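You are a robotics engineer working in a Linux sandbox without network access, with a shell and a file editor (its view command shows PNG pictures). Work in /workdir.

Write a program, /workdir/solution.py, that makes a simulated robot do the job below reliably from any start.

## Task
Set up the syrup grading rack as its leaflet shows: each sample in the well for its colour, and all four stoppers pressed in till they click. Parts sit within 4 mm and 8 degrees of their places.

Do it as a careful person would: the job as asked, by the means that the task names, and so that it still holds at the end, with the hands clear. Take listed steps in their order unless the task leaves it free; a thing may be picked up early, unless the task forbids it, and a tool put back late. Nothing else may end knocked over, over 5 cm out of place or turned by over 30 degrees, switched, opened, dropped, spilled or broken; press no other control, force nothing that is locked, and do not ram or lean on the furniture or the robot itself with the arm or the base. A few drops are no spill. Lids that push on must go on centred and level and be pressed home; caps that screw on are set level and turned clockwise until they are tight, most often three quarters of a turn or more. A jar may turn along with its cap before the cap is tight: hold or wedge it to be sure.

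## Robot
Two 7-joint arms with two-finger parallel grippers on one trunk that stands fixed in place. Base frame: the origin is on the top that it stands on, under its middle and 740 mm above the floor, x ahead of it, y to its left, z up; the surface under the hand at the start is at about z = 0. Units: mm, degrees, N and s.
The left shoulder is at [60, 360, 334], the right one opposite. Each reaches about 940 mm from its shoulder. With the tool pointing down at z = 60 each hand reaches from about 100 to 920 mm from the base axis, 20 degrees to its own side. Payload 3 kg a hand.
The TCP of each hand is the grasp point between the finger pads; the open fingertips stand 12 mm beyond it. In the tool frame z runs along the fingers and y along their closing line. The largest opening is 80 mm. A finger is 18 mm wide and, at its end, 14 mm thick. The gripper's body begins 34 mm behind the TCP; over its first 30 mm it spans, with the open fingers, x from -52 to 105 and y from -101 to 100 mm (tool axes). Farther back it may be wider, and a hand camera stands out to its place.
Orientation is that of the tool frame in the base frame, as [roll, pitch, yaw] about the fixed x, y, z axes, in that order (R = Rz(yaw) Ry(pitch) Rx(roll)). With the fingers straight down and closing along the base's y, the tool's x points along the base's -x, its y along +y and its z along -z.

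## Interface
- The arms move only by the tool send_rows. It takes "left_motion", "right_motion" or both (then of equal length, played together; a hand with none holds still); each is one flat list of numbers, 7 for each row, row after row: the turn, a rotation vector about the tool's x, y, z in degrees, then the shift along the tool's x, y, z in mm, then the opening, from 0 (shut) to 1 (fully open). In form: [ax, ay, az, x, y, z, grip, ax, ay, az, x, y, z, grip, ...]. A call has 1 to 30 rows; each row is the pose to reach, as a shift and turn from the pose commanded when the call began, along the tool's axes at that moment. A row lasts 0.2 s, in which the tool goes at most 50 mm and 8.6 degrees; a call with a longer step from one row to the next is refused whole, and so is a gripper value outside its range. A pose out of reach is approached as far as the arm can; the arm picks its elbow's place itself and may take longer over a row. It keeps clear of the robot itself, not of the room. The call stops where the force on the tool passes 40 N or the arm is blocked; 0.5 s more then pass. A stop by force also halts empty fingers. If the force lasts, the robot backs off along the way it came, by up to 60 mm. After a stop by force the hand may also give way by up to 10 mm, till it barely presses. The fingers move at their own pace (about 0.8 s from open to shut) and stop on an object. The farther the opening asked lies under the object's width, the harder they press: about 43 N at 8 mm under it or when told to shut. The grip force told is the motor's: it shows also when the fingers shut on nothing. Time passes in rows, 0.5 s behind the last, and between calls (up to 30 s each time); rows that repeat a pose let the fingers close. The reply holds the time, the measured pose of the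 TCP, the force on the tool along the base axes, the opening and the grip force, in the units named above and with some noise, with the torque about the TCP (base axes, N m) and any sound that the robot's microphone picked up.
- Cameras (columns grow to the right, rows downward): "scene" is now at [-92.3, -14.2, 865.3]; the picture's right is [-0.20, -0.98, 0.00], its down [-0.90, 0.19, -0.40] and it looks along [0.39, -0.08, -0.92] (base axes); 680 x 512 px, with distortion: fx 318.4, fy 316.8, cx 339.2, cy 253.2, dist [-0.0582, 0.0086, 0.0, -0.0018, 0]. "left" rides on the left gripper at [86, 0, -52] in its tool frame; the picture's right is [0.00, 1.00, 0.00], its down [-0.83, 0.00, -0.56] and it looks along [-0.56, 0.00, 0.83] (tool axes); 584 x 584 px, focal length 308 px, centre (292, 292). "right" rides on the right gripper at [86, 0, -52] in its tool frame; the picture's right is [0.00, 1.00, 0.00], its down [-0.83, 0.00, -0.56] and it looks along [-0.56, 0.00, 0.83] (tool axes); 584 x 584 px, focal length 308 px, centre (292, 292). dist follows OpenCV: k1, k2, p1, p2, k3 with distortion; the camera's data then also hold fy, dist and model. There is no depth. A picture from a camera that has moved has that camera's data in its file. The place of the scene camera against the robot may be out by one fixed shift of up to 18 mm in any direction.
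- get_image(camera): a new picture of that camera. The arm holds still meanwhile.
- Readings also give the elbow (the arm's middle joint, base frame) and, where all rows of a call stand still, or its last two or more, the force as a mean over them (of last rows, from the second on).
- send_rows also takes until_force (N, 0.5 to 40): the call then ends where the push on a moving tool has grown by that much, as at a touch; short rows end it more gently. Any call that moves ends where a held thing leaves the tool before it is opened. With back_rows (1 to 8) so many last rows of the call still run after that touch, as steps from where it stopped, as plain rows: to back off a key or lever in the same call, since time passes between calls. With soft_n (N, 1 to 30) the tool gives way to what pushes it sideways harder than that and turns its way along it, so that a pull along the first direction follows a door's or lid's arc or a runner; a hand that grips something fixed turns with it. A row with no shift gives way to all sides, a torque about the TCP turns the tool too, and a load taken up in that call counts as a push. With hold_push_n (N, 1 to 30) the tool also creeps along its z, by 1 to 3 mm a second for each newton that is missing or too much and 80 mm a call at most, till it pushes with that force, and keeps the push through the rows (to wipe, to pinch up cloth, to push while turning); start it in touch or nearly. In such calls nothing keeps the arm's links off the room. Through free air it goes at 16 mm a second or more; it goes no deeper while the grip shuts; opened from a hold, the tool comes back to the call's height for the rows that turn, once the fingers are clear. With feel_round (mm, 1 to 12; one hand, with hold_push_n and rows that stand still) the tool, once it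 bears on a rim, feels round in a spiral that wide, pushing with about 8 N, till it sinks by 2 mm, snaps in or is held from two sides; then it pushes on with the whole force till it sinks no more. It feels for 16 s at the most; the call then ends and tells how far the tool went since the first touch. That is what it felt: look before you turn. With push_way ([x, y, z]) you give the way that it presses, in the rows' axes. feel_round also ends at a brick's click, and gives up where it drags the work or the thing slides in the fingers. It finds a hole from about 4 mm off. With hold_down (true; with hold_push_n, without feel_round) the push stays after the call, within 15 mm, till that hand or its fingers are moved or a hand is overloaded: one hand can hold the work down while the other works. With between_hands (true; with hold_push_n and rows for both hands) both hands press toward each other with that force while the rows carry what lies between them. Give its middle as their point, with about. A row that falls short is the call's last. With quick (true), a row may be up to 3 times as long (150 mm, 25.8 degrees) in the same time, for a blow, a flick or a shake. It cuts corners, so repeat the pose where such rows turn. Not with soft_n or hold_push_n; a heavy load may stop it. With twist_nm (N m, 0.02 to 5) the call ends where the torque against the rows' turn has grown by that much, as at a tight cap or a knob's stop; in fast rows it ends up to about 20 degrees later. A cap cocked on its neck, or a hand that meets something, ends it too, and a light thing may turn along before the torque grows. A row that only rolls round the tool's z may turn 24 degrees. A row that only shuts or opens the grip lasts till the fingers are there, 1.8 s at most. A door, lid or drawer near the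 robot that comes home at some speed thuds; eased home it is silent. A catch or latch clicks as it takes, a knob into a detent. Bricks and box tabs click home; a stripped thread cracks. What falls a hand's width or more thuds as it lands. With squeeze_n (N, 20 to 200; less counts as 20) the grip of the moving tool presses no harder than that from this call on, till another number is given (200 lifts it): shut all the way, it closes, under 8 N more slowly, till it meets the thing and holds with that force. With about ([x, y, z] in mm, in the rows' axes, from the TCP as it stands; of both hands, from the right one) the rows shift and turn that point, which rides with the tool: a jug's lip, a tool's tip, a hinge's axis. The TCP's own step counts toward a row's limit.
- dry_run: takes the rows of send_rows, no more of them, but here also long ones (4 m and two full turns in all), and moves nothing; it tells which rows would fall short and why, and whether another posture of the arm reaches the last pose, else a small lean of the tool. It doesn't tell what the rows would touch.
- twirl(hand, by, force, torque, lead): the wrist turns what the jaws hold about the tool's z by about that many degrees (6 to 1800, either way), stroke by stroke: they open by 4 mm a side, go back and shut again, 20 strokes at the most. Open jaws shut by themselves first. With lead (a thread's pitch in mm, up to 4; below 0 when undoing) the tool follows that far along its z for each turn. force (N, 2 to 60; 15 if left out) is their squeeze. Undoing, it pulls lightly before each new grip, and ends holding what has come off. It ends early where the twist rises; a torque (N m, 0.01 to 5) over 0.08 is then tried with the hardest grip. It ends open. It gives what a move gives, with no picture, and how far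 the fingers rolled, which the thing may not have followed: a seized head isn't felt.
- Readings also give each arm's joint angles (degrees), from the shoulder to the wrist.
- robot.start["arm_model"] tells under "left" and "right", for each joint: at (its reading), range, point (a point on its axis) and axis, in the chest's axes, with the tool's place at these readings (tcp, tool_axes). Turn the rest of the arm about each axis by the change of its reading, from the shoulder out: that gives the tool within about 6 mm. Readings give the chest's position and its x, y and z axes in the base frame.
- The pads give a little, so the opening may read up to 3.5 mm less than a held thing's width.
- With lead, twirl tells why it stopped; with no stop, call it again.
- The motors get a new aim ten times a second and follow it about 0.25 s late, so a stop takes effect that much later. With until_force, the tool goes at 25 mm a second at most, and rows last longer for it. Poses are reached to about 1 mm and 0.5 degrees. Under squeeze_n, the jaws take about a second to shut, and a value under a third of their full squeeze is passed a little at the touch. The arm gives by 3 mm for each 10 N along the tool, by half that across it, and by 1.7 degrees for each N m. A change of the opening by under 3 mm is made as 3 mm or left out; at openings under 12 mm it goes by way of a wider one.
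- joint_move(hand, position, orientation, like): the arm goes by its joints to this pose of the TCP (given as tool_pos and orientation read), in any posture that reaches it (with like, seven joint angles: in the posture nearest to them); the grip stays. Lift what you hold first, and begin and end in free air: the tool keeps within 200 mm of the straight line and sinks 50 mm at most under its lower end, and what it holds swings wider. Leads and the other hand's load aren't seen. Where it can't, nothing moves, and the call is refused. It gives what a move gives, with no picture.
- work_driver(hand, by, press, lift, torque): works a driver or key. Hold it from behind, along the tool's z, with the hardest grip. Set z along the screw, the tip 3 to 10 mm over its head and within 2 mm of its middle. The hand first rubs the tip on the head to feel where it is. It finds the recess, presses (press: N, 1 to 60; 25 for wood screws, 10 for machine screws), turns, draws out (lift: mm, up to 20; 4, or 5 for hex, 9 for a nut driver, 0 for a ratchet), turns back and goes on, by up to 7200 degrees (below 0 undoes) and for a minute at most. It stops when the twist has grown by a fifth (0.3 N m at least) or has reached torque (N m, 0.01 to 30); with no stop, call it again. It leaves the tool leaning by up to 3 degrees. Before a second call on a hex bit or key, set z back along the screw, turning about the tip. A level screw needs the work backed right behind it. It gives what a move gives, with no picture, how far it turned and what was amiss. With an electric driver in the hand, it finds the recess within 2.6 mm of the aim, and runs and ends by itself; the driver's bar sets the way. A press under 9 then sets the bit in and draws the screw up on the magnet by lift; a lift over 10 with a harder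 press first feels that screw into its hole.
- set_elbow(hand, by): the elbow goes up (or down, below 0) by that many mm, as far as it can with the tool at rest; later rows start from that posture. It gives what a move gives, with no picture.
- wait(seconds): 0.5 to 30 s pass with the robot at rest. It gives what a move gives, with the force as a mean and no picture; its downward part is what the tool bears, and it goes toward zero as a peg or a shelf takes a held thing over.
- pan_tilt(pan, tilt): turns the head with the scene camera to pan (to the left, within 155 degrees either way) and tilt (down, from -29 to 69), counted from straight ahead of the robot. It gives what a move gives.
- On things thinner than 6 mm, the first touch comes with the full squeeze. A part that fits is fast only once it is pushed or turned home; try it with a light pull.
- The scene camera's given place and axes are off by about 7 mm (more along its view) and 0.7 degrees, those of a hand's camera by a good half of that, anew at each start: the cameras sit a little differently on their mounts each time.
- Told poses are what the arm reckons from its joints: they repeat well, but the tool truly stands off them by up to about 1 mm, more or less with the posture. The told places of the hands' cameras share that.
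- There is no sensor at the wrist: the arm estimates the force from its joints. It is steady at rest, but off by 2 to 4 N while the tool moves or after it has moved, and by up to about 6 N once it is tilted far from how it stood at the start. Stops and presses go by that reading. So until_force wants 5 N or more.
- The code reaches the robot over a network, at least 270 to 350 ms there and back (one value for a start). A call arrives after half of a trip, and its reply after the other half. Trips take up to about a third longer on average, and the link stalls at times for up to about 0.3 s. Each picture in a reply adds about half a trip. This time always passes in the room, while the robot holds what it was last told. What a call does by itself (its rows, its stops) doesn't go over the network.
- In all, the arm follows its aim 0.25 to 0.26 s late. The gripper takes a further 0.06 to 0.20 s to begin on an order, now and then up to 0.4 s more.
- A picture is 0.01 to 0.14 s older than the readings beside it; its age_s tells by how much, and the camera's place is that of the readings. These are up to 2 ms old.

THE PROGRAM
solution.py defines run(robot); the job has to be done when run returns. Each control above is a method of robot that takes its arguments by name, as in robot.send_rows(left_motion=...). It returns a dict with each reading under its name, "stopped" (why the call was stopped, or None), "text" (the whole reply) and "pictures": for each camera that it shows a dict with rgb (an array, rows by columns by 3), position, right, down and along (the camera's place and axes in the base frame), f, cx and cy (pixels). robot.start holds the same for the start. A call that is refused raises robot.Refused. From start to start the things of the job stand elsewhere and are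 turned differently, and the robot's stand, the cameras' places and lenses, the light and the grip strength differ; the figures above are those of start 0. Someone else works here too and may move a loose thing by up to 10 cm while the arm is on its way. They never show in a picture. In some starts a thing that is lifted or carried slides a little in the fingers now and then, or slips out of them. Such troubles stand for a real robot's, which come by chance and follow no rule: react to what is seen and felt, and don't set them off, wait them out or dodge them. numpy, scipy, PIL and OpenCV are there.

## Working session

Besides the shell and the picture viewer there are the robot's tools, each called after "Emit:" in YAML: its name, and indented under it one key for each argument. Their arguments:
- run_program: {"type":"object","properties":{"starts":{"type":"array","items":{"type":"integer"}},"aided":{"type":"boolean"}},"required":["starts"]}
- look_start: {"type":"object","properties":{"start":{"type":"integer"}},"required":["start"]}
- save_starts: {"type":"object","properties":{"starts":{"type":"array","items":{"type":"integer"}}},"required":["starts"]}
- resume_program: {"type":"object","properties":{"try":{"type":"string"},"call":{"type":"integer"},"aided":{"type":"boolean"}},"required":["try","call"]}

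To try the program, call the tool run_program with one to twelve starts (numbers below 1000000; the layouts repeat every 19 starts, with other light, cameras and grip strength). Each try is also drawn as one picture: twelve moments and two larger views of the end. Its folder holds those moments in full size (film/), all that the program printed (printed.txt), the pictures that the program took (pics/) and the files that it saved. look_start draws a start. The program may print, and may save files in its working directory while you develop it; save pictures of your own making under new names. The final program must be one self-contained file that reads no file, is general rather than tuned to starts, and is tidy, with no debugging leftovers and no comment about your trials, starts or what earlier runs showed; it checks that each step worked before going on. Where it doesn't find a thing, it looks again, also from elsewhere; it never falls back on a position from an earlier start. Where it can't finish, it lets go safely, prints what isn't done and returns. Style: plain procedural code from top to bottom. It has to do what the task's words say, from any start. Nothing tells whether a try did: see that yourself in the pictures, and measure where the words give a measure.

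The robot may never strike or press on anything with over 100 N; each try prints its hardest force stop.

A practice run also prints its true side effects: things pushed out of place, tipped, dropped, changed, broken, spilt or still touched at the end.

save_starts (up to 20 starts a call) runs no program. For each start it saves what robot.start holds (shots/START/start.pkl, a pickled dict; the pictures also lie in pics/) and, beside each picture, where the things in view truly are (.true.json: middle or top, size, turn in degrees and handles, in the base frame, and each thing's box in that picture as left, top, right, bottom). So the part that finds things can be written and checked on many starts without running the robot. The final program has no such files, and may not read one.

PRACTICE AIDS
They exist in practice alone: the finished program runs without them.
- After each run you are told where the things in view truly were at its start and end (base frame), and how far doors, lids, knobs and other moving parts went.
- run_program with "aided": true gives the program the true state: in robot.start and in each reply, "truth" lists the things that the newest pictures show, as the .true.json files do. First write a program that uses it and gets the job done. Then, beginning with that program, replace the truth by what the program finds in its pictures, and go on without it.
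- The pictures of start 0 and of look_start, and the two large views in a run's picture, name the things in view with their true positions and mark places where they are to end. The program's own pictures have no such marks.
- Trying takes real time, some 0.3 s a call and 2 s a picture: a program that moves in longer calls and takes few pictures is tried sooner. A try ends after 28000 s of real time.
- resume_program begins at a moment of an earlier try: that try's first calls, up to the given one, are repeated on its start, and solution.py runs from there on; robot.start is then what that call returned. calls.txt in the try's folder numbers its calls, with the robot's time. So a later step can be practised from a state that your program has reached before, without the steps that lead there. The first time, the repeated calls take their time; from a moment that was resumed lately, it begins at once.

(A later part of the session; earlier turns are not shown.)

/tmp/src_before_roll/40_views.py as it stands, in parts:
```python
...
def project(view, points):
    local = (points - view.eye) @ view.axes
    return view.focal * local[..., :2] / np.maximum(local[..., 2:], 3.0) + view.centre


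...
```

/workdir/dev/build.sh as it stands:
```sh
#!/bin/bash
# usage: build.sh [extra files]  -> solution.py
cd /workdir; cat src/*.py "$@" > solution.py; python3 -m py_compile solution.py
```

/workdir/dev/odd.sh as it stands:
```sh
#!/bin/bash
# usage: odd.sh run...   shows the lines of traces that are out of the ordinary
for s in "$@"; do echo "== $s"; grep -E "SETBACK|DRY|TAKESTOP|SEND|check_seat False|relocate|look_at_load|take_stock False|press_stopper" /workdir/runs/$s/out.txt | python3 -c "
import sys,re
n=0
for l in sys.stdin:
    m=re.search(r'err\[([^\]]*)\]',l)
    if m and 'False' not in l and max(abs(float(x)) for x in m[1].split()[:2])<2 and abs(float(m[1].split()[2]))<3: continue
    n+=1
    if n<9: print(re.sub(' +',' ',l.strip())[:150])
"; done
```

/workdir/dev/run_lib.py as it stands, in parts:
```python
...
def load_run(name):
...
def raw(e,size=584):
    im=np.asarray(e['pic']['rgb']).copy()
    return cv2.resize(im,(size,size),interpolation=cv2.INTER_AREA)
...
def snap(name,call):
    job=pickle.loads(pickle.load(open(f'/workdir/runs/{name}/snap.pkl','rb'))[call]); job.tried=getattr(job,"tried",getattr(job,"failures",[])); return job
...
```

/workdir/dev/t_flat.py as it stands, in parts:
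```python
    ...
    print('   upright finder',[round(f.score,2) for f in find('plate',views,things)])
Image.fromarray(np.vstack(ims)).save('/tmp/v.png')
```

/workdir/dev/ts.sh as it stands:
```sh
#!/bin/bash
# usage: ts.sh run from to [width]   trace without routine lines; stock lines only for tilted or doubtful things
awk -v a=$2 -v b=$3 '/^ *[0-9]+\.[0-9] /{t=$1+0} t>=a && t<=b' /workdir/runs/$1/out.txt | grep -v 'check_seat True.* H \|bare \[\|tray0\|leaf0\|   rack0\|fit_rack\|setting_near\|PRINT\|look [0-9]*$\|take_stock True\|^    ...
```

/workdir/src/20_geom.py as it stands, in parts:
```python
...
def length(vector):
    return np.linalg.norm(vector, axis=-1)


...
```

Emit:
run_program:
  starts: [158,161,162,163,164,165,166,167,169,170]
  aided: true

```text
start 158: the program ran to its end; ended at 683 s after 359 calls; force stops 0; side effects: none; picture: runs/033_start158/film.png
truly, at the start (base frame, mm): grading rack middle [313.0, 153.0, 20.0], turned -158.0 degrees; golden syrup sample middle [375.0, 350.0, 43.0], turned -86.0 degrees; amber syrup sample middle [299.0, 418.0, 43.0], turned 45.0 degrees; dark syrup sample middle [356.0, 427.0, 43.0], turned 162.0 degrees; very dark syrup sample middle [326.0, 360.0, 43.0], turned 9.0 degrees; hydrometer middle [333.0, -150.0, 72.0], turned -90.0 degrees; backing plate middle [398.0, -150.0, 51.0], turned -90.0 degrees; stopper middle [312.0, -88.0, 18.0], turned 110.0 degrees; stopper middle [148.0, -220.0, 12.0], turned 56.0 degrees; stopper middle [293.0, -137.0, 18.0], turned 46.0 degrees; stopper middle [207.0, -170.0, 12.0], turned -67.0 degrees; syrup grading leaflet middle [594.0, 166.0, 133.0], turned -90.0 degrees; sample tray middle [330.0, 395.0, 6.0], turned -90.0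 degrees; stopper tray middle [330.0, -150.0, 15.0], turned -90.0 degrees; green t-shirt middle [409.0, 612.0, 32.0], its own corners (two of the hem, then the upper outer ends) [[405.0, 691.0, 1.0], [413.0, 619.0, 1.0], [311.0, 563.0, 1.0], [486.0, 667.0, 1.0]], the middle of its top edge [387.0, 528.0, 5.0], 21% lying open
truly, at the end (base frame, mm): grading rack middle [313.0, 153.0, 20.0], turned -158.0 degrees; golden syrup sample middle [406.0, 205.0, 53.0], turned -68.0 degrees; amber syrup sample middle [356.0, 184.0, 53.0], turned 22.0 degrees; dark syrup sample middle [305.0, 163.0, 53.0], turned 112.0 degrees; very dark syrup sample middle [252.0, 143.0, 53.0], turned -68.0 degrees; hydrometer middle [204.0, 122.0, 82.0], turned -87.0 degrees; backing plate middle [453.0, -54.0, 11.0], turned -61.0 degrees; stopper middle [406.0, 205.0, 91.0], turned 134.0 degrees; stopper middle [252.0, 143.0, 91.0], turned -6.0 degrees; stopper middle [356.0, 184.0, 91.0], turned 106.0 degrees; stopper middle [305.0, 163.0, 91.0], turned -75.0 degrees; syrup grading leaflet middle [594.0, 166.0, 133.0], turned -90.0 degrees; stopper tray middle [329.0, -150.0, 15.0], turned -90.0 degrees; sample tray middle [330.0, 395.0, 6.0], turned -90.0 degrees
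the stopper of the golden sample: the fingers didn't get hold of the stopper
PLATE plat0 [491.9 -32.    7.5] t83 s0.83 err[ 0.  -0.1  1.6] t85 backin [[541.0, -119.0, 2.0], [463.0, -163.0, 12.0], [443.0, 55.0, 13.0], [365.0, 11.0, 23.0]]
END call 359 ['the backing plate']

start 161: the program ran to its end; ended at 601 s after 319 calls; force stops 0; side effects: none; picture: runs/033_start161/film.png
truly, at the start (base frame, mm): grading rack middle [385.0, 37.0, 20.0], turned -93.0 degrees; golden syrup sample middle [339.0, 298.0, 43.0], turned 28.0 degrees; amber syrup sample middle [258.0, 333.0, 43.0], turned -163.0 degrees; dark syrup sample middle [341.0, 367.0, 43.0], turned -24.0 degrees; very dark syrup sample middle [328.0, 241.0, 43.0], turned -18.0 degrees; hydrometer middle [356.0, -254.0, 72.0], turned -82.0 degrees; backing plate middle [420.0, -245.0, 51.0], turned -82.0 degrees; stopper middle [278.0, -65.0, 12.0], turned 127.0 degrees; stopper middle [166.0, -246.0, 12.0], turned -48.0 degrees; stopper middle [295.0, -263.0, 18.0], turned 121.0 degrees; stopper middle [199.0, -298.0, 12.0], turned -80.0 degrees; syrup grading leaflet middle [591.0, 44.0, 133.0], turned -92.0 degrees; stopper tray middle [353.0, -255.0, 15.0], turned -82.0 degrees
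truly, at the end (base frame, mm): grading rack middle [385.0, 37.0, 20.0], turned -93.0 degrees; golden syrup sample middle [377.0, 144.0, 53.0], turned -3.0 degrees; amber syrup sample middle [374.0, 89.0, 53.0], turned 87.0 degrees; dark syrup sample middle [372.0, 34.0, 53.0], turned 178.0 degrees; very dark syrup sample middle [370.0, -22.0, 53.0], turned -2.0 degrees; hydrometer middle [367.0, -75.0, 82.0], turned -83.0 degrees; backing plate middle [456.0, -208.0, 33.0], turned -102.0 degrees; stopper middle [377.0, 144.0, 91.0], turned 129.0 degrees; stopper middle [372.0, 34.0, 91.0], turned -55.0 degrees; stopper middle [374.0, 89.0, 91.0], turned 120.0 degrees; stopper middle [370.0, -22.0, 91.0], turned -97.0 degrees; stopper tray middle [351.0, -255.0, 15.0], turned -82.0 degrees; syrup grading leaflet middle [591.0, 44.0, 133.0], turned -92.0 degrees
PLATE plat0 [ 417.3 -198.3   13.4] t64 s0.86 err[0.7 0.9 0.2] t63 backin [[397.0, -296.0, 11.0], [475.0, -314.0, 51.0], [438.0, -101.0, 15.0], [517.0, -118.0, 55.0]]
END call 319 ['the backing plate']

start 162: the program ran to its end; ended at 612 s after 330 calls; force stops 0; side effects: none; picture: runs/033_start162/film.png
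truly, at the start (base frame, mm): grading rack middle [347.0, 131.0, 20.0], turned -94.0 degrees; golden syrup sample middle [383.0, 411.0, 43.0], turned -61.0 degrees; amber syrup sample middle [268.0, 388.0, 43.0], turned -86.0 degrees; dark syrup sample middle [309.0, 333.0, 43.0], turned -173.0 degrees; very dark syrup sample middle [313.0, 385.0, 43.0], turned -90.0 degrees; hydrometer middle [333.0, -150.0, 72.0], turned -90.0 degrees; backing plate middle [396.0, -150.0, 51.0], turned -90.0 degrees; stopper middle [342.0, -72.0, 18.0], turned 127.0 degrees; stopper middle [270.0, -124.0, 18.0], turned 180.0 degrees; stopper middle [255.0, -200.0, 18.0], turned 145.0 degrees; stopper middle [146.0, -235.0, 12.0], turned 160.0 degrees; syrup grading leaflet middle [568.0, 43.0, 133.0], turned -93.0 degrees; sample tray middle [319.0, 396.0, 6.0], turned -90.0 degrees; green t-shirt middle [410.0, 612.0, 32.0], its own corners (two of the hem, then the upper outer ends) [[405.0, 691.0, 1.0], [413.0, 619.0, 1.0], [311.0, 563.0, 1.0], [486.0, 666.0, 1.0]], the middle of its top edge [387.0, 528.0, 5.0], 21% lying open; stopper tray middle [330.0, -150.0, 15.0], turned -90.0 degrees
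truly, at the end (base frame, mm): grading rack middle [347.0, 131.0, 20.0], turned -94.0 degrees; golden syrup sample middle [342.0, 236.0, 53.0], turned -4.0 degrees; amber syrup sample middle [339.0, 183.0, 53.0], turned 176.0 degrees; dark syrup sample middle [336.0, 127.0, 53.0], turned 176.0 degrees; very dark syrup sample middle [331.0, 71.0, 53.0], turned -94.0 degrees; hydrometer middle [327.0, 20.0, 82.0], turned -88.0 degrees; backing plate middle [395.0, -140.0, 51.0], turned -90.0 degrees; stopper middle [339.0, 183.0, 91.0], turned 109.0 degrees; stopper middle [342.0, 236.0, 91.0], turned 33.0 degrees; stopper middle [336.0, 127.0, 91.0], turned 141.0 degrees; stopper middle [331.0, 71.0, 91.0], turned 142.0 degrees; syrup grading leaflet middle [568.0, 43.0, 133.0], turned -93.0 degrees; stopper tray middle [326.0, -150.0, 15.0], turned -90.0 degrees; sample tray middle [319.0, 396.0, 6.0], turned -90.0 degrees
PLATE plat0 [ 394.5 -140.7    5.9] t2 s0.85 err[ 1.1 -0.7 -0.2] t2 backin [[395.0, -241.0, 6.0], [398.0, -241.0, 96.0], [394.0, -41.0, 6.0], [398.0, -41.0, 96.0]]
END call 330 ['the backing plate']

start 163: the program ran to its end; ended at 755 s after 387 calls; force stops 0; side effects: none; picture: runs/033_start163/film.png
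truly, at the start (base frame, mm): grading rack middle [372.0, 134.0, 20.0], turned -87.0 degrees; golden syrup sample middle [366.0, 325.0, 43.0], turned 80.0 degrees; amber syrup sample middle [273.0, 420.0, 43.0], turned 139.0 degrees; dark syrup sample middle [365.0, 445.0, 43.0], turned 133.0 degrees; very dark syrup sample middle [283.0, 350.0, 43.0], turned -49.0 degrees; hydrometer middle [335.0, -173.0, 72.0], turned -80.0 degrees; backing plate middle [397.0, -162.0, 51.0], turned -80.0 degrees; stopper middle [305.0, -126.0, 18.0], turned -89.0 degrees; stopper middle [171.0, -192.0, 12.0], turned -149.0 degrees; stopper middle [239.0, -144.0, 18.0], turned 41.0 degrees; stopper middle [113.0, -194.0, 12.0], turned -56.0 degrees; green t-shirt middle [409.0, 612.0, 32.0], its own corners (two of the hem, then the upper outer ends) [[405.0, 691.0, 1.0], [413.0, 619.0, 1.0], [311.0, 563.0, 1.0], [486.0, 667.0, 1.0]], the middle of its top edge [387.0, 528.0, 5.0], 21% lying open; sample tray middle [341.0, 392.0, 6.0], turned -92.0 degrees; syrup grading leaflet middle [581.0, 174.0, 133.0], turned -88.0 degrees; stopper tray middle [332.0, -174.0, 15.0], turned -80.0 degrees
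truly, at the end (base frame, mm): grading rack middle [372.0, 134.0, 20.0], turned -87.0 degrees; golden syrup sample middle [356.0, 239.0, 53.0], turned 93.0 degrees; amber syrup sample middle [359.0, 184.0, 53.0], turned -177.0 degrees; dark syrup sample middle [359.0, 129.0, 53.0], turned 93.0 degrees; very dark syrup sample middle [363.0, 73.0, 53.0], turned 2.0 degrees; hydrometer middle [362.0, 24.0, 82.0], turned -76.0 degrees; backing plate middle [418.0, -43.0, 33.0], turned -116.0 degrees; stopper middle [356.0, 239.0, 91.0], turned 104.0 degrees; stopper middle [363.0, 73.0, 91.0], turned -38.0 degrees; stopper middle [359.0, 184.0, 91.0], turned 35.0 degrees; stopper middle [359.0, 129.0, 91.0], turned -77.0 degrees; syrup grading leaflet middle [582.0, 174.0, 133.0], turned -87.0 degrees; sample tray middle [341.0, 392.0, 6.0], turned -92.0 degrees; stopper tray middle [329.0, -175.0, 15.0], turned -80.0 degrees
the stopper of the dark sample: the fingers didn't get hold of the stopper
PLATE plat0 [456.5 -60.   16.7] t69 s0.78 err[ 0.7  1.3 -0.1] t69 backin [[412.0, -149.0, 13.0], [336.0, -113.0, 46.0], [501.0, 29.0, 20.0], [426.0, 66.0, 53.0]]
END call 387 ['the backing plate']

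start 164: the program ran to its end; ended at 693 s after 327 calls; force stops 0; side effects: none; picture: runs/033_start164/film.png
truly, at the start (base frame, mm): grading rack middle [321.0, -180.0, 20.0], turned 158.0 degrees; golden syrup sample middle [354.0, 29.0, 43.0], turned -108.0 degrees; amber syrup sample middle [158.0, 186.0, 37.0], turned 125.0 degrees; dark syrup sample middle [348.0, 140.0, 43.0], turned -109.0 degrees; very dark syrup sample middle [300.0, 33.0, 43.0], turned -176.0 degrees; hydrometer middle [333.0, -450.0, 72.0], turned -90.0 degrees; backing plate middle [396.0, -450.0, 51.0], turned -90.0 degrees; stopper middle [331.0, -369.0, 18.0], turned 49.0 degrees; stopper middle [297.0, -495.0, 18.0], turned 157.0 degrees; syrup grading leaflet middle [580.0, -170.0, 133.0], turned -90.0 degrees; stopper tray middle [330.0, -450.0, 15.0], turned -90.0 degrees; sample tray middle [330.0, 95.0, 6.0], turned -90.0 degrees
truly, at the end (base frame, mm): grading rack middle [321.0, -180.0, 20.0], turned 158.0 degrees; golden syrup sample middle [423.0, -208.0, 53.0], turned -112.0 degrees; amber syrup sample middle [372.0, -186.0, 53.0], turned 158.0 degrees; dark syrup sample middle [320.0, -167.0, 53.0], turned 158.0 degrees; very dark syrup sample middle [269.0, -147.0, 53.0], turned 158.0 degrees; hydrometer middle [222.0, -127.0, 82.0], turned -78.0 degrees; backing plate middle [392.0, -451.0, 51.0], turned -90.0 degrees; stopper middle [372.0, -186.0, 91.0], turned 37.0 degrees; stopper middle [320.0, -167.0, 91.0], turned 75.0 degrees; stopper middle [269.0, -147.0, 91.0], turned 109.0 degrees; stopper middle [423.0, -208.0, 91.0], turned 169.0 degrees; sample tray middle [330.0, 95.0, 6.0], turned -90.0 degrees; green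 t-shirt middle [409.0, 312.0, 32.0], its own corners (two of the hem, then the upper outer ends) [[405.0, 391.0, 1.0], [413.0, 319.0, 1.0], [311.0, 263.0, 1.0], [486.0, 367.0, 1.0]], the middle of its top edge [387.0, 228.0, 5.0], 21% lying open; syrup grading leaflet middle [580.0, -170.0, 133.0], turned -90.0 degrees
PLATE plat0 [ 395.  -450.2    7.6] t5 s0.79 err[-0.9  0.8  1.4] t5 backin [[395.0, -550.0, 8.0], [387.0, -550.0, 97.0], [395.0, -350.0, 8.0], [387.0, -350.0, 97.0]]
END call 327 ['the backing plate']

start 165: the program ran to its end; ended at 1345 s after 653 calls; force stops 0; side effects: none; picture: runs/033_start165/film.png
truly, at the start (base frame, mm): grading rack middle [307.0, 142.0, 20.0], turned -9.0 degrees; golden syrup sample middle [376.0, 361.0, 43.0], turned 127.0 degrees; amber syrup sample middle [264.0, 410.0, 43.0], turned -90.0 degrees; dark syrup sample middle [318.0, 411.0, 43.0], turned 23.0 degrees; very dark syrup sample middle [269.0, 296.0, 43.0], turned 60.0 degrees; hydrometer middle [333.0, -150.0, 72.0], turned -90.0 degrees; backing plate middle [396.0, -150.0, 51.0], turned -90.0 degrees; stopper middle [239.0, -13.0, 12.0], turned 155.0 degrees; stopper middle [188.0, -267.0, 12.0], turned 101.0 degrees; stopper middle [250.0, -126.0, 18.0], turned 39.0 degrees; stopper middle [209.0, -187.0, 11.0], turned 92.0 degrees; syrup grading leaflet middle [575.0, 140.0, 133.0], turned -88.0 degrees; stopper tray middle [330.0, -150.0, 15.0], turned -90.0 degrees; sample tray middle [314.0, 371.0, 6.0], turned -83.0 degrees
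truly, at the end (base frame, mm): grading rack middle [307.0, 142.0, 20.0], turned -9.0 degrees; golden syrup sample middle [200.0, 147.0, 53.0], turned 81.0 degrees; amber syrup sample middle [256.0, 137.0, 53.0], turned -99.0 degrees; dark syrup sample middle [310.0, 129.0, 53.0], turned 81.0 degrees; very dark syrup sample middle [365.0, 121.0, 53.0], turned -9.0 degrees; hydrometer middle [417.0, 114.0, 82.0], turned -88.0 degrees; backing plate middle [319.0, 228.0, 26.0], turned -176.0 degrees; stopper middle [256.0, 137.0, 91.0], turned 166.0 degrees; stopper middle [310.0, 129.0, 91.0], turned 87.0 degrees; stopper middle [200.0, 147.0, 91.0], turned 45.0 degrees; stopper middle [365.0, 121.0, 91.0], turned -140.0 degrees; syrup grading leaflet middle [575.0, 140.0, 133.0], turned -88.0 degrees; sample tray middle [315.0, 374.0, 6.0], turned -83.0 degrees; stopper tray middle [326.0, -150.0, 15.0], turned -90.0 degrees
the golden sample: the right arm didn't get to [377. 360. 107. 128.  -3.   0.] (stopped in row 9 (right hand): the held thing left the tool; the commanded pose is now the measured one)
the very dark sample: the right arm didn't get to [269. 295. 107. 150.   0.   0.] (stopped in row 7 (right hand): the held thing left the tool; the commanded pose is now the measured one)
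looking for another place: the sample doesn't get down at [269. 295.]
PLATE plat0 [315.  268.3   6.3] t65 s0.88 err[ 0.1 -0.2 -0.5] t65 backin [[215.0, 261.0, 11.0], [224.0, 180.0, 50.0], [415.0, 276.0, 1.0], [423.0, 195.0, 40.0]]
END call 653 ['the backing plate']

start 166: the program ran to its end; ended at 878 s after 448 calls; force stops 0; side effects: none; picture: runs/033_start166/film.png
truly, at the start (base frame, mm): grading rack middle [328.0, -8.0, 20.0], turned -152.0 degrees; golden syrup sample middle [353.0, 236.0, 43.0], turned 152.0 degrees; amber syrup sample middle [273.0, 332.0, 43.0], turned 51.0 degrees; dark syrup sample middle [374.0, 317.0, 43.0], turned 147.0 degrees; very dark syrup sample middle [286.0, 233.0, 43.0], turned -148.0 degrees; hydrometer middle [333.0, -250.0, 72.0], turned -90.0 degrees; backing plate middle [396.0, -250.0, 51.0], turned -90.0 degrees; stopper middle [315.0, -185.0, 18.0], turned -37.0 degrees; stopper middle [190.0, -190.0, 15.0], turned -98.0 degrees; stopper middle [270.0, -276.0, 18.0], turned 180.0 degrees; stopper middle [164.0, -188.0, 12.0], turned 58.0 degrees; syrup grading leaflet middle [588.0, 14.0, 133.0], turned -92.0 degrees; stopper tray middle [330.0, -250.0, 15.0], turned -90.0 degrees
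truly, at the end (base frame, mm): grading rack middle [328.0, -8.0, 20.0], turned -152.0 degrees; golden syrup sample middle [415.0, 51.0, 53.0], turned 117.0 degrees; amber syrup sample middle [366.0, 25.0, 53.0], turned 27.0 degrees; dark syrup sample middle [319.0, 0.0, 53.0], turned 118.0 degrees; very dark syrup sample middle [269.0, -24.0, 53.0], turned -152.0 degrees; hydrometer middle [223.0, -49.0, 82.0], turned -88.0 degrees; backing plate middle [359.0, -129.0, 15.0], turned 4.0 degrees; stopper middle [415.0, 51.0, 91.0], turned -37.0 degrees; stopper middle [269.0, -24.0, 91.0], turned -119.0 degrees; stopper middle [366.0, 25.0, 91.0], turned -176.0 degrees; stopper middle [319.0, 0.0, 91.0], turned 52.0 degrees; stopper tray middle [326.0, -251.0, 15.0], turned -90.0 degrees; syrup grading leaflet middle [588.0, 14.0, 133.0], turned -92.0 degrees
PLATE plat0 [356.3 -85.9   2.6] t72 s0.85 err[-0.1  0.3  1.3] t73 backin [[257.0, -92.0, 2.0], [262.0, -178.0, 29.0], [456.0, -79.0, 4.0], [461.0, -165.0, 31.0]]
END call 448 ['the backing plate']

start 167: the program ran to its end; ended at 777 s after 395 calls; force stops 0; side effects: none; picture: runs/033_start167/film.png
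truly, at the start (base frame, mm): grading rack middle [410.0, -75.0, 20.0], turned -95.0 degrees; golden syrup sample middle [403.0, 210.0, 43.0], turned 79.0 degrees; amber syrup sample middle [92.0, 189.0, 37.0], turned -127.0 degrees; dark syrup sample middle [344.0, 253.0, 43.0], turned -70.0 degrees; very dark syrup sample middle [324.0, 192.0, 43.0], turned -164.0 degrees; hydrometer middle [333.0, -350.0, 72.0], turned -90.0 degrees; backing plate middle [396.0, -350.0, 51.0], turned -90.0 degrees; stopper middle [222.0, -191.0, 12.0], turned -57.0 degrees; stopper middle [178.0, -303.0, 12.0], turned 19.0 degrees; stopper middle [257.0, -343.0, 18.0], turned -85.0 degrees; syrup grading leaflet middle [584.0, -90.0, 133.0], turned -90.0 degrees; stopper tray middle [330.0, -350.0, 15.0], turned -90.0 degrees; sample tray middle [330.0, 195.0, 6.0], turned -90.0 degrees
truly, at the end (base frame, mm): grading rack middle [410.0, -75.0, 20.0], turned -95.0 degrees; golden syrup sample middle [407.0, 30.0, 53.0], turned 84.0 degrees; amber syrup sample middle [402.0, -23.0, 53.0], turned 175.0 degrees; dark syrup sample middle [398.0, -79.0, 53.0], turned -95.0 degrees; very dark syrup sample middle [393.0, -134.0, 53.0], turned 174.0 degrees; hydrometer middle [388.0, -185.0, 82.0], turned -89.0 degrees; backing plate middle [411.0, -249.0, 76.0], turned -95.0 degrees; stopper middle [407.0, 30.0, 91.0], turned -58.0 degrees; stopper middle [398.0, -79.0, 91.0], turned 53.0 degrees; stopper middle [393.0, -134.0, 91.0], turned 108.0 degrees; stopper middle [402.0, -23.0, 91.0], turned -87.0 degrees; syrup grading leaflet middle [584.0, -90.0, 133.0], turned -90.0 degrees; stopper tray middle [326.0, -350.0, 15.0], turned -90.0 degrees; sample tray middle [330.0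, 195.0, 6.0], turned -90.0 degrees
the stopper of the dark sample: the stopper isn't at [ 182. -407.   16.]
PLATE plat0 [436.  -80.4  26.6] t8 s0.42 R err[ 23.7 174.9  -4.9] t16 backin [[444.0, 18.0, 13.0], [442.0, 31.0, 102.0], [428.0, -179.0, 40.0], [425.0, -166.0, 129.0]]
END call 395 ['the backing plate']

start 169: the program ran to its end; ended at 614 s after 321 calls; force stops 0; side effects: none; picture: runs/033_start169/film.png
truly, at the start (base frame, mm): grading rack middle [405.0, 137.0, 20.0], turned -82.0 degrees; golden syrup sample middle [375.0, 350.0, 43.0], turned -86.0 degrees; amber syrup sample middle [258.0, 393.0, 43.0], turned -116.0 degrees; dark syrup sample middle [336.0, 457.0, 43.0], turned 51.0 degrees; very dark syrup sample middle [324.0, 388.0, 43.0], turned 128.0 degrees; hydrometer middle [348.0, -175.0, 72.0], turned -86.0 degrees; backing plate middle [413.0, -171.0, 51.0], turned -86.0 degrees; stopper middle [281.0, 25.0, 12.0], turned -7.0 degrees; stopper middle [193.0, -229.0, 12.0], turned 141.0 degrees; stopper middle [120.0, -216.0, 12.0], turned -44.0 degrees; stopper middle [299.0, -132.0, 18.0], turned -70.0 degrees; green t-shirt middle [409.0, 612.0, 32.0], its own corners (two of the hem, then the upper outer ends) [[405.0, 691.0, 1.0], [413.0, 619.0, 1.0], [311.0, 563.0, 1.0], [486.0, 667.0, 1.0]], the middle of its top edge [387.0, 528.0, 5.0], 21% lying open; sample tray middle [330.0, 395.0, 6.0], turned -90.0 degrees; syrup grading leaflet middle [584.0, 110.0, 133.0], turned -88.0 degrees; stopper tray middle [345.0, -176.0, 15.0], turned -86.0 degrees
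truly, at the end (base frame, mm): grading rack middle [405.0, 137.0, 20.0], turned -82.0 degrees; golden syrup sample middle [380.0, 241.0, 53.0], turned -82.0 degrees; amber syrup sample middle [387.0, 185.0, 53.0], turned -171.0 degrees; dark syrup sample middle [395.0, 130.0, 53.0], turned 97.0 degrees; very dark syrup sample middle [402.0, 75.0, 53.0], turned -172.0 degrees; hydrometer middle [408.0, 24.0, 82.0], turned -85.0 degrees; backing plate middle [415.0, -154.0, 54.0], turned -87.0 degrees; stopper middle [380.0, 241.0, 91.0], turned -10.0 degrees; stopper middle [395.0, 130.0, 91.0], turned 134.0 degrees; stopper middle [402.0, 75.0, 91.0], turned -61.0 degrees; stopper middle [387.0, 185.0, 91.0], turned -76.0 degrees; syrup grading leaflet middle [584.0, 110.0, 133.0], turned -88.0 degrees; sample tray middle [330.0, 395.0, 6.0], turned -90.0 degrees; stopper tray middle [345.0, -176.0, 15.0], turned -86.0 degrees
PLATE plat0 [ 411.7 -153.7   11.2] t5 s0.69 err[0.3 0.5 2.1] t5 backin [[418.0, -253.0, 11.0], [425.0, -253.0, 101.0], [406.0, -54.0, 11.0], [413.0, -53.0, 101.0]]
END call 321 ['the backing plate']

start 170: the program ran to its end; ended at 682 s after 382 calls; force stops 0; side effects: none; picture: runs/033_start170/film.png
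truly, at the start (base frame, mm): grading rack middle [393.0, -171.0, 20.0], turned -88.0 degrees; golden syrup sample middle [393.0, 78.0, 43.0], turned 66.0 degrees; amber syrup sample middle [132.0, 166.0, 37.0], turned 84.0 degrees; dark syrup sample middle [386.0, 150.0, 43.0], turned -33.0 degrees; very dark syrup sample middle [271.0, 21.0, 43.0], turned -82.0 degrees; hydrometer middle [333.0, -450.0, 72.0], turned -90.0 degrees; backing plate middle [396.0, -450.0, 51.0], turned -90.0 degrees; stopper middle [288.0, -289.0, 12.0], turned -60.0 degrees; stopper middle [287.0, -387.0, 18.0], turned -160.0 degrees; syrup grading leaflet middle [572.0, -167.0, 133.0], turned -85.0 degrees; stopper tray middle [330.0, -450.0, 15.0], turned -90.0 degrees; sample tray middle [319.0, 87.0, 6.0], turned -89.0 degrees; green t-shirt middle [409.0, 312.0, 32.0], its own corners (two of the hem, then the upper outer ends) [[405.0, 391.0, 1.0], [413.0, 319.0, 1.0], [311.0, 263.0, 1.0], [486.0, 367.0, 1.0]], the middle of its top edge [387.0, 228.0, 5.0], 21% lying open
truly, at the end (base frame, mm): grading rack middle [393.0, -171.0, 20.0], turned -88.0 degrees; golden syrup sample middle [378.0, -67.0, 53.0], turned 92.0 degrees; amber syrup sample middle [379.0, -122.0, 53.0], turned 2.0 degrees; dark syrup sample middle [381.0, -175.0, 53.0], turned 1.0 degrees; very dark syrup sample middle [383.0, -230.0, 53.0], turned -88.0 degrees; hydrometer middle [384.0, -284.0, 82.0], turned -74.0 degrees; backing plate middle [396.0, -450.0, 51.0], turned -90.0 degrees; stopper middle [378.0, -67.0, 91.0], turned -57.0 degrees; stopper middle [379.0, -122.0, 91.0], turned -159.0 degrees; stopper middle [383.0, -230.0, 91.0], turned -144.0 degrees; stopper middle [381.0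, -175.0, 91.0], turned -19.0 degrees; sample tray middle [319.0, 87.0, 6.0], turned -89.0 degrees; green t-shirt middle [409.0, 312.0, 32.0], its own corners (two of the hem, then the upper outer ends) [[405.0, 391.0, 1.0], [413.0, 319.0, 1.0], [311.0, 263.0, 1.0], [486.0, 367.0, 1.0]], the middle of its top edge [387.0, 228.0, 5.0], 21% lying open; syrup grading leaflet middle [572.0, -167.0, 133.0], turned -85.0 degrees
the backing plate: the right arm didn't get to [ 395. -448.  140.   90.    0.    0.] (stopped in row 6 (right hand): the held thing left the tool; the commanded pose is now the measured one)
PLATE plat0 [ 399.4 -450.1    9.2] t5 s0.85 err[-0.2 -0.1  3. ] t5 backin [[399.0, -550.0, 9.0], [392.0, -550.0, 99.0], [400.0, -350.0, 9.0], [392.0, -350.0, 99.0]]
END call 382 ['the backing plate']
```

```bash
cd /workdir; dev/odd.sh 033_start158 033_start163 033_start165 033_start167 033_start170; grep -c feel_round runs/033_*/out.txt; grep -h DROPPED runs/033_*/out.txt
```

```text
== 033_start158
313.4 TAKESTOP stopped in row 6 (left hand): the force on the tool changed by as much as was asked; the commanded pose now lies on the row's line, as 
318.8 SETBACK in take the fingers didn't get hold of the stopper
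== 033_start163
283.5 look_at_load samp3 [363. 78.1 63.2] t4 s0.58 err[0.9 2.7 0.6] t1 very d
445.9 SETBACK in take the fingers didn't get hold of the stopper
== 033_start165
117.7 SEND stopped in row 9 (right hand): the held thing left the tool; the commanded pose is now the measured one
120.7 SETBACK in take the right arm didn't get to [377. 360. 107. 128. -3. 0.] (stopped in row 9 (right hand): the held thing left the tool; the comma
377.8 DRY right : row 23, 24, 25, 26, 27, 28, 29, 30 (row 23: joint 4 at its end (1 is at the shoulder); short by 20.0 mm and 177.0
384.0 DRY right : row 23, 24, 25, 26, 27, 28, 29, 30 (row 23: joint 4 at its end (1 is at the shoulder); short by 20.0 mm and 176.0
390.1 DRY right : row 24, 25, 26, 27, 28, 29, 30 (row 24: joint 4, 7 at its end (1 is at the shoulder); short by 20.0 mm and 108.0
686.8 SEND stopped in row 7 (right hand): the held thing left the tool; the commanded pose is now the measured one
688.8 SETBACK in take the right arm didn't get to [269. 295. 107. 150. 0. 0.] (stopped in row 7 (right hand): the held thing left the tool; the comman
693.4 SETBACK in put_down the sample doesn't get down at [269. 295.]
== 033_start167
408.9 SETBACK in relocate the stopper isn't at [ 182. -407. 16.]
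== 033_start170
208.0 look_at_load samp2 [ 379.6 -176.8 64.5] t0 s0.49 err[0.6 0.3 3. ] t0 dark s
383.6 DRY left : row 5, 6, 7, 8 (row 5: the arm would meet the other arm; short by 3.0 mm and 3.0
495.1 relocate hydr0 [ 333. -449.3 0.5] t0 s0.49 err[ 0. 0.8 -6. ] t0 hydrom
509.1 look_at_load hydr0 [ 383.2 -283.4 64.3] t0 s0.49 err[ 0.2 -0.3 -5.2] t0 hydrom
536.1 relocate plat0 [ 397.8 -448.5 9.1] t2 s0.86 err[-0. 1.6 3.1] t2 backin
542.8 SEND stopped in row 6 (right hand): the held thing left the tool; the commanded pose is now the measured one
544.6 SETBACK in take the right arm didn't get to [ 395. -448. 140. 90. 0. 0.] (stopped in row 6 (right hand): the held thing left the tool; the comma
637.4 relocate plat0 [ 392.3 -451.8 10.2] t5 s0.83 err[-0.9 -0.8 4.1] t5 backin
runs/033_start158/out.txt:0
runs/033_start161/out.txt:0
runs/033_start162/out.txt:1
runs/033_start163/out.txt:1
runs/033_start164/out.txt:0
runs/033_start165/out.txt:0
runs/033_start166/out.txt:1
runs/033_start167/out.txt:1
runs/033_start169/out.txt:1
runs/033_start170/out.txt:0
 650.4 DROPPED 0.2 [ 391.  -110.8  155.7   81.     0.2   -0. ]
 568.4 DROPPED 0.46 [ 417.3 -121.1  166.9  -86.8    0.1   -0.1]
 581.0 DROPPED 0.31 [ 392.  -109.4  166.1   89.6    0.3    0.3]
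 722.2 DROPPED 0.6 [395.   26.7 186.1  95.7  -0.3   0.1]
 659.0 DROPPED 0.15 [ 394.3 -451.2  188.6  -89.9    9.     0.1]
1312.2 DROPPED 0.82 [289.7 173.7 185.9  13.1   0.1   0.3]
 847.5 DROPPED 0.57 [ 376.3 -125.1  155.2  -25.3   -0.2    0.1]
 744.0 DROPPED 0.63 [ 421.1 -158.5  196.6  -95.5    0.3   -0.3]
 581.6 DROPPED 0.18 [ 413.2 -169.5  241.6   93.8   -0.1    0.3]
 650.2 DROPPED 0.19 [ 398.6 -452.3  194.4  -90.2    6.    -0.2]
```

```bash
cd /workdir; dev/ts.sh 033_start165 60 700 170 | head -90
```

```text
 72.0 calibrate [307.2 142.6 -0 351.5] [-2.6 -5.9 4.2 -0.1 0 -0 ]
 stop0 [203 -187.1 13.1] t76 s0.69 err[-1.2 0.5 0.9] t90 stoppe
 72.0 STEP ('sample', 0) call 39
 72.0 plan_for samp0 [376.1 361.4 6 ] t0 s0.64 err[0.1 0.4 -0.5] t0 golden right coarse in_rack c22 g[376.1 361.4 53 127.7 0 0 ] o48.0 s[201.6 146.3 63 171.5 0 0 ]
 109.9 relocate samp0 [376.3 360.3 5 ] t0 s0.64 err[0.3 -0.7 -1.5] t0 golden
 109.9 prepare right fine in_rack c22 g[376.6 360 52.5 127.6 -3 0 ] o48.0 s[202 146.3 63.5 171.5 -3 0 ]
 117.7 SEND : the held thing left the tool; the commanded pose is now the measured one
 120.7 SETBACK in take the right arm didn't get to [377 360 107 128 -3 0.] (: the held thing left the tool; the commanded pose is now the measured one)
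 samp0 [364.2 354.4 22.5] t91 s0.71 err[0.1 0.7 0.7] t90 golden
 stop0 [203 -187.1 13.2] t76 s0.71 err[-1.2 0.5 1 ] t90 stoppe
 155.0 STEP ('sample', 0) call 79
 155.0 plan_for samp0 [364.2 354.4 22.5] t91 s0.71 err[0.1 0.7 0.7] t90 golden right coarse on_table c52 g[316.1 410.1 54.7 21.8 -12 0 ] o48.0 s[431.3 -373.3 55.7 60 -12 
 203.9 relocate samp2 [318.1 410 4.5] t0 s0.67 err[0.1 -1 -2 ] t0 dark s
 203.9 prepare right fine on_table c53 g[316.4 409.3 53.2 22 -12 0 ] o48.0 s[431.1 -373.6 55.7 60 -12 0 ]
 215.5 take [316 409.4 108.2 22 -12.1 0.2] F[0.2, 0.0, -1.4] w30.1 
 231.1 lower [431.4 -373.7 47.8 60 -11.9 -0.1] F[-0.9, -0.4, 0.5] w30.1 : F
 samp0 [364.2 354.3 22.4] t91 s0.69 err[0 0.7 0.6] t90 golden
 stop0 [202.8 -187.2 13.2] t76 s0.71 err[-1.3 0.4 1.1] t90 stoppe
 265.1 STEP ('sample', 0) call 123
 265.1 plan_for samp0 [364.2 354.3 22.4] t91 s0.69 err[0 0.7 0.6] t90 golden left fine on_table c139 g[340.8 338.3 26.5 -145.6 -24 0 ] o48.0 s[298.1 -376.3 26.9 -80 -25.2
 302.3 relocate samp0 [364.8 354.9 21.9] t90 s0.69 err[0.8 1.2 0.7] t90 golden
 302.3 prepare left fine on_table c138 g[341.5 338.8 26.5 -145.4 -24 0 ] o48.0 s[298.2 -376.3 26.8 -80 -24.3 0 ]
 313.3 take [341 338.2 81.6 -145.1 -24.2 0.2] F[1.7, 1.2, -1.5] w30.1 
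 327.4 lower [298.9 -375.6 21 -79.6 -24.2 0.4] F[0.1, 2.7, 2.5] w30.1 : F
 samp0 [294.2 -348.2 15.9] t91 s0.75 err[0.4 0.9 0.4] t90 golden
 stop0 [203.1 -186.9 13 ] t78 s0.72 err[-1.1 0.6 0.9] t90 stoppe
 362.1 STEP ('sample', 0) call 166
 362.1 plan_for samp0 [294.2 -348.2 15.9] t91 s0.75 err[0.4 0.9 0.4] t90 golden right coarse in_rack c70 g[301.6 -390.9 20.3 -80.1 51 0 ] o48.0 s[200.5 151.6 59.4 261.2 -
 377.8 DRY right : row 23, 24, 25, 26, 27, 28, 29, 30 (row 23: joint 4 at its end (1 is at the shoulder); short by 20.0 mm and 177.0 
 377.8 plan_for samp0 [294.2 -348.2 15.9] t91 s0.75 err[0.4 0.9 0.4] t90 golden right fine in_rack c96 g[302 -393 24.9 -80.1 57 0 ] o48.0 s[201.2 156.1 61.4 261.2 -33.9 0
 384.0 DRY right : row 23, 24, 25, 26, 27, 28, 29, 30 (row 23: joint 4 at its end (1 is at the shoulder); short by 20.0 mm and 176.0 
 384.0 plan_for samp0 [294.2 -348.2 15.9] t91 s0.75 err[0.4 0.9 0.4] t90 golden right fine in_rack c139 g[301.9 -392.2 25.5 -80.1 48 0 ] o48.0 s[201.3 156.7 60.5 261.2 -4
 390.1 DRY right : row 24, 25, 26, 27, 28, 29, 30 (row 24: joint 4, 7 at its end (1 is at the shoulder); short by 20.0 mm and 108.0 
 390.1 plan_for samp0 [294.2 -348.2 15.9] t91 s0.75 err[0.4 0.9 0.4] t90 golden left fine on_table c134 g[300.7 -385.6 17.4 -80.1 0 0 ] o48.0 s[373.8 370.2 24.1 -0 -0.9 0
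 416.5 relocate samp0 [293.8 -348.2 16.1] t90 s0.75 err[0.3 0.9 0.9] t90 golden
 416.5 prepare left fine on_table c134 g[300.6 -385.6 17.9 -79.7 0 0 ] o48.0 s[373.8 370.1 24 0 -0.3 0 ]
 427.1 take [301.1 -385.6 72.1 -79.5 0.1 -0.3] F[0.3, 1.1, -0.9] w30.1 
 445.4 lower [373.4 369.6 23.8 0.3 -0.3 -0.1] F[-0.8, 0.4, 1.1] w30.1 : F
 samp0 [336.1 369.3 20.7] t90 s0.74 err[-0.4 0.4 -0.1] t90 golden
 stop0 [203.3 -187.1 12.6] t81 s0.74 err[-0.8 0.5 0.8] t90 stoppe
 477.5 STEP ('sample', 0) call 215
 477.5 plan_for samp0 [336.1 369.3 20.7] t90 s0.74 err[-0.4 0.4 -0.1] t90 golden left fine in_rack c75 g[379.4 369.4 31.2 -179.8 -36 0 ] o48.0 s[211.7 145 59.3 -7.5 53.8 
 515.1 relocate samp0 [336.7 369.2 21.6] t90 s0.74 err[0.2 0.3 0.5] t90 golden
 515.1 prepare left fine in_rack c75 g[380 369.3 31.8 -179.8 -36 0 ] o48.0 s[211.8 144.9 59.3 -8.5 54.2 0 ]
 525.8 take [379.6 369.4 87.1 -179.8 -35.9 -0 ] F[1.7, 2.3, -1.7] w30.1 
 539.4 look_at_load samp0 [203.8 145.8 63.1] t0 s0.74 err[0.5 -0.4 -0.4] t0 golden
 546.6 lower [211.3 144.9 58.8 -8.6 54.6 0 ] F[1.2, -0.2, 0.8] w30.1 : F
 550.6 STEP ('sample', 1) call 244
 550.6 plan_for samp1 [264.1 410.2 5.3] t0 s0.60 err[0.1 0.2 -1.2] t0 amber right coarse in_rack c35 g[264.1 410.2 60.3 179.4 0 0 ] o48.0 s[255.5 138.7 71 171.5 0 0 ]
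 577.7 relocate samp1 [264.4 408.9 4.1] t0 s0.60 err[0.4 -1.1 -2.4] t0 amber 
 577.7 prepare right fine in_rack c31 g[264.4 408.9 59.1 180.2 0 0 ] o48.0 s[255.5 138.7 71 171.5 -0 0 ]
 589.5 take [256.1 400.9 136.7 180.3 0.3 -0 ] F[-0.6, 0.3, -2.1] w29.7 
 593.5 look_at_load samp1 [254.3 138.9 63.3] t0 s0.60 err[-0.6 -0.2 -1.2] t0 amber 
 600.8 lower [256.5 138.3 69.6 171.1 -0.1 -0.3] F[0.2, -0.1, -0.4] w29.7 : F
 604.8 STEP ('sample', 2) call 272
 604.8 plan_for samp2 [432.3 -372.6 -0.6] t0 s0.60 err[0.3 -0.6 -1.1] t0 dark s right coarse in_rack c15 g[432.3 -372.6 46.4 150.4 0 0 ] o48.0 s[310.4 128.9 63 171.4 -0 0
 627.1 relocate samp2 [431.7 -373.2 -1.1] t0 s0.60 err[-0.3 -1.2 -1.6] t0 dark s
 627.1 prepare right fine in_rack c15 g[431.7 -373.2 45.9 150.4 0 0 ] o48.0 s[310.4 128.9 63 171.4 0 0 ]
 638.1 take [431 -373.4 101 150.4 0.1 -0 ] F[-0.5, 0.1, -2.4] w30.1 
 645.0 look_at_load samp2 [310.4 128.3 62.9] t0 s0.60 err[-0.5 -0.6 -1.6] t0 dark s
 652.4 lower [310.8 128.9 61.5 170.9 -0.1 -0.1] F[-0.8, 0.3, 0.2] w30.1 : F
 656.9 STEP ('sample', 3) call 300
 656.9 plan_for samp3 [268.3 295.6 5.6] t0 s0.68 err[-0.7 -0.4 -0.9] t0 very d right coarse in_rack c13 g[268.3 295.6 52.6 150.7 0 0 ] o48.0 s[364.7 120.4 63 171.4 0 0 ]
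 679.0 relocate samp3 [268.7 294.5 4.8] t0 s0.68 err[-0.3 -1.5 -1.7] t0 very d
 679.0 prepare right fine in_rack c13 g[268.7 294.5 51.8 150.3 0 0 ] o48.0 s[364.7 120.4 63 171.4 0 0 ]
 686.8 SEND : the held thing left the tool; the commanded pose is now the measured one
 688.8 SETBACK in take the right arm didn't get to [269 295 107 150 0 0.] (: the held thing left the tool; the commanded pose is now the measured one)
 693.4 lower [268.3 295.2 81.3 150.2 -0.1 -0.1] F[0.2, 0.7, 0.0] w18.4 : F
 693.4 SETBACK in put_down the sample doesn't get down at [269 295.]
 694.8 lower [268.3 295.3 81.3 150.2 -0.2 -0 ] F[0.7, 0.7, 0.1] w18.4 : F
```

```bash
cd /workdir; dev/build.sh; cat > dev/t_maps.py <<'EOF'
from run_lib import *
from PIL import Image
CASES=[('033_start158',359),('033_start161',319),('033_start163',387),('033_start165',653),('033_start166',448),('033_start167',395)]
ims=[]
for n,c in CASES:
    job,L=load_run(n); j=snap(n,c); p=[t for t in j.things if t.kind=='plate'][0]
    tr=[t for e in L[-10:] for t in e['truth'] if 'plate' in t['name']][-1]; c3=np.array(tr['centre'],float)
    def sc(e):
        v=e['view']; px=project(v,c3); return -length(px-[292,250])
    e=max(L[-8:],key=sc); im=raw(e,400); cv2.putText(im,n[-3:],(5,25),0,0.8,(255,0,0),2); ims.append(im)
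Image.fromarray(np.vstack([np.hstack(ims[:3]),np.hstack(ims[3:])])).save('/tmp/v.png')
EOF
cd dev; OMP_NUM_THREADS=1 python3 t_maps.py
```

```text
(no output)
```

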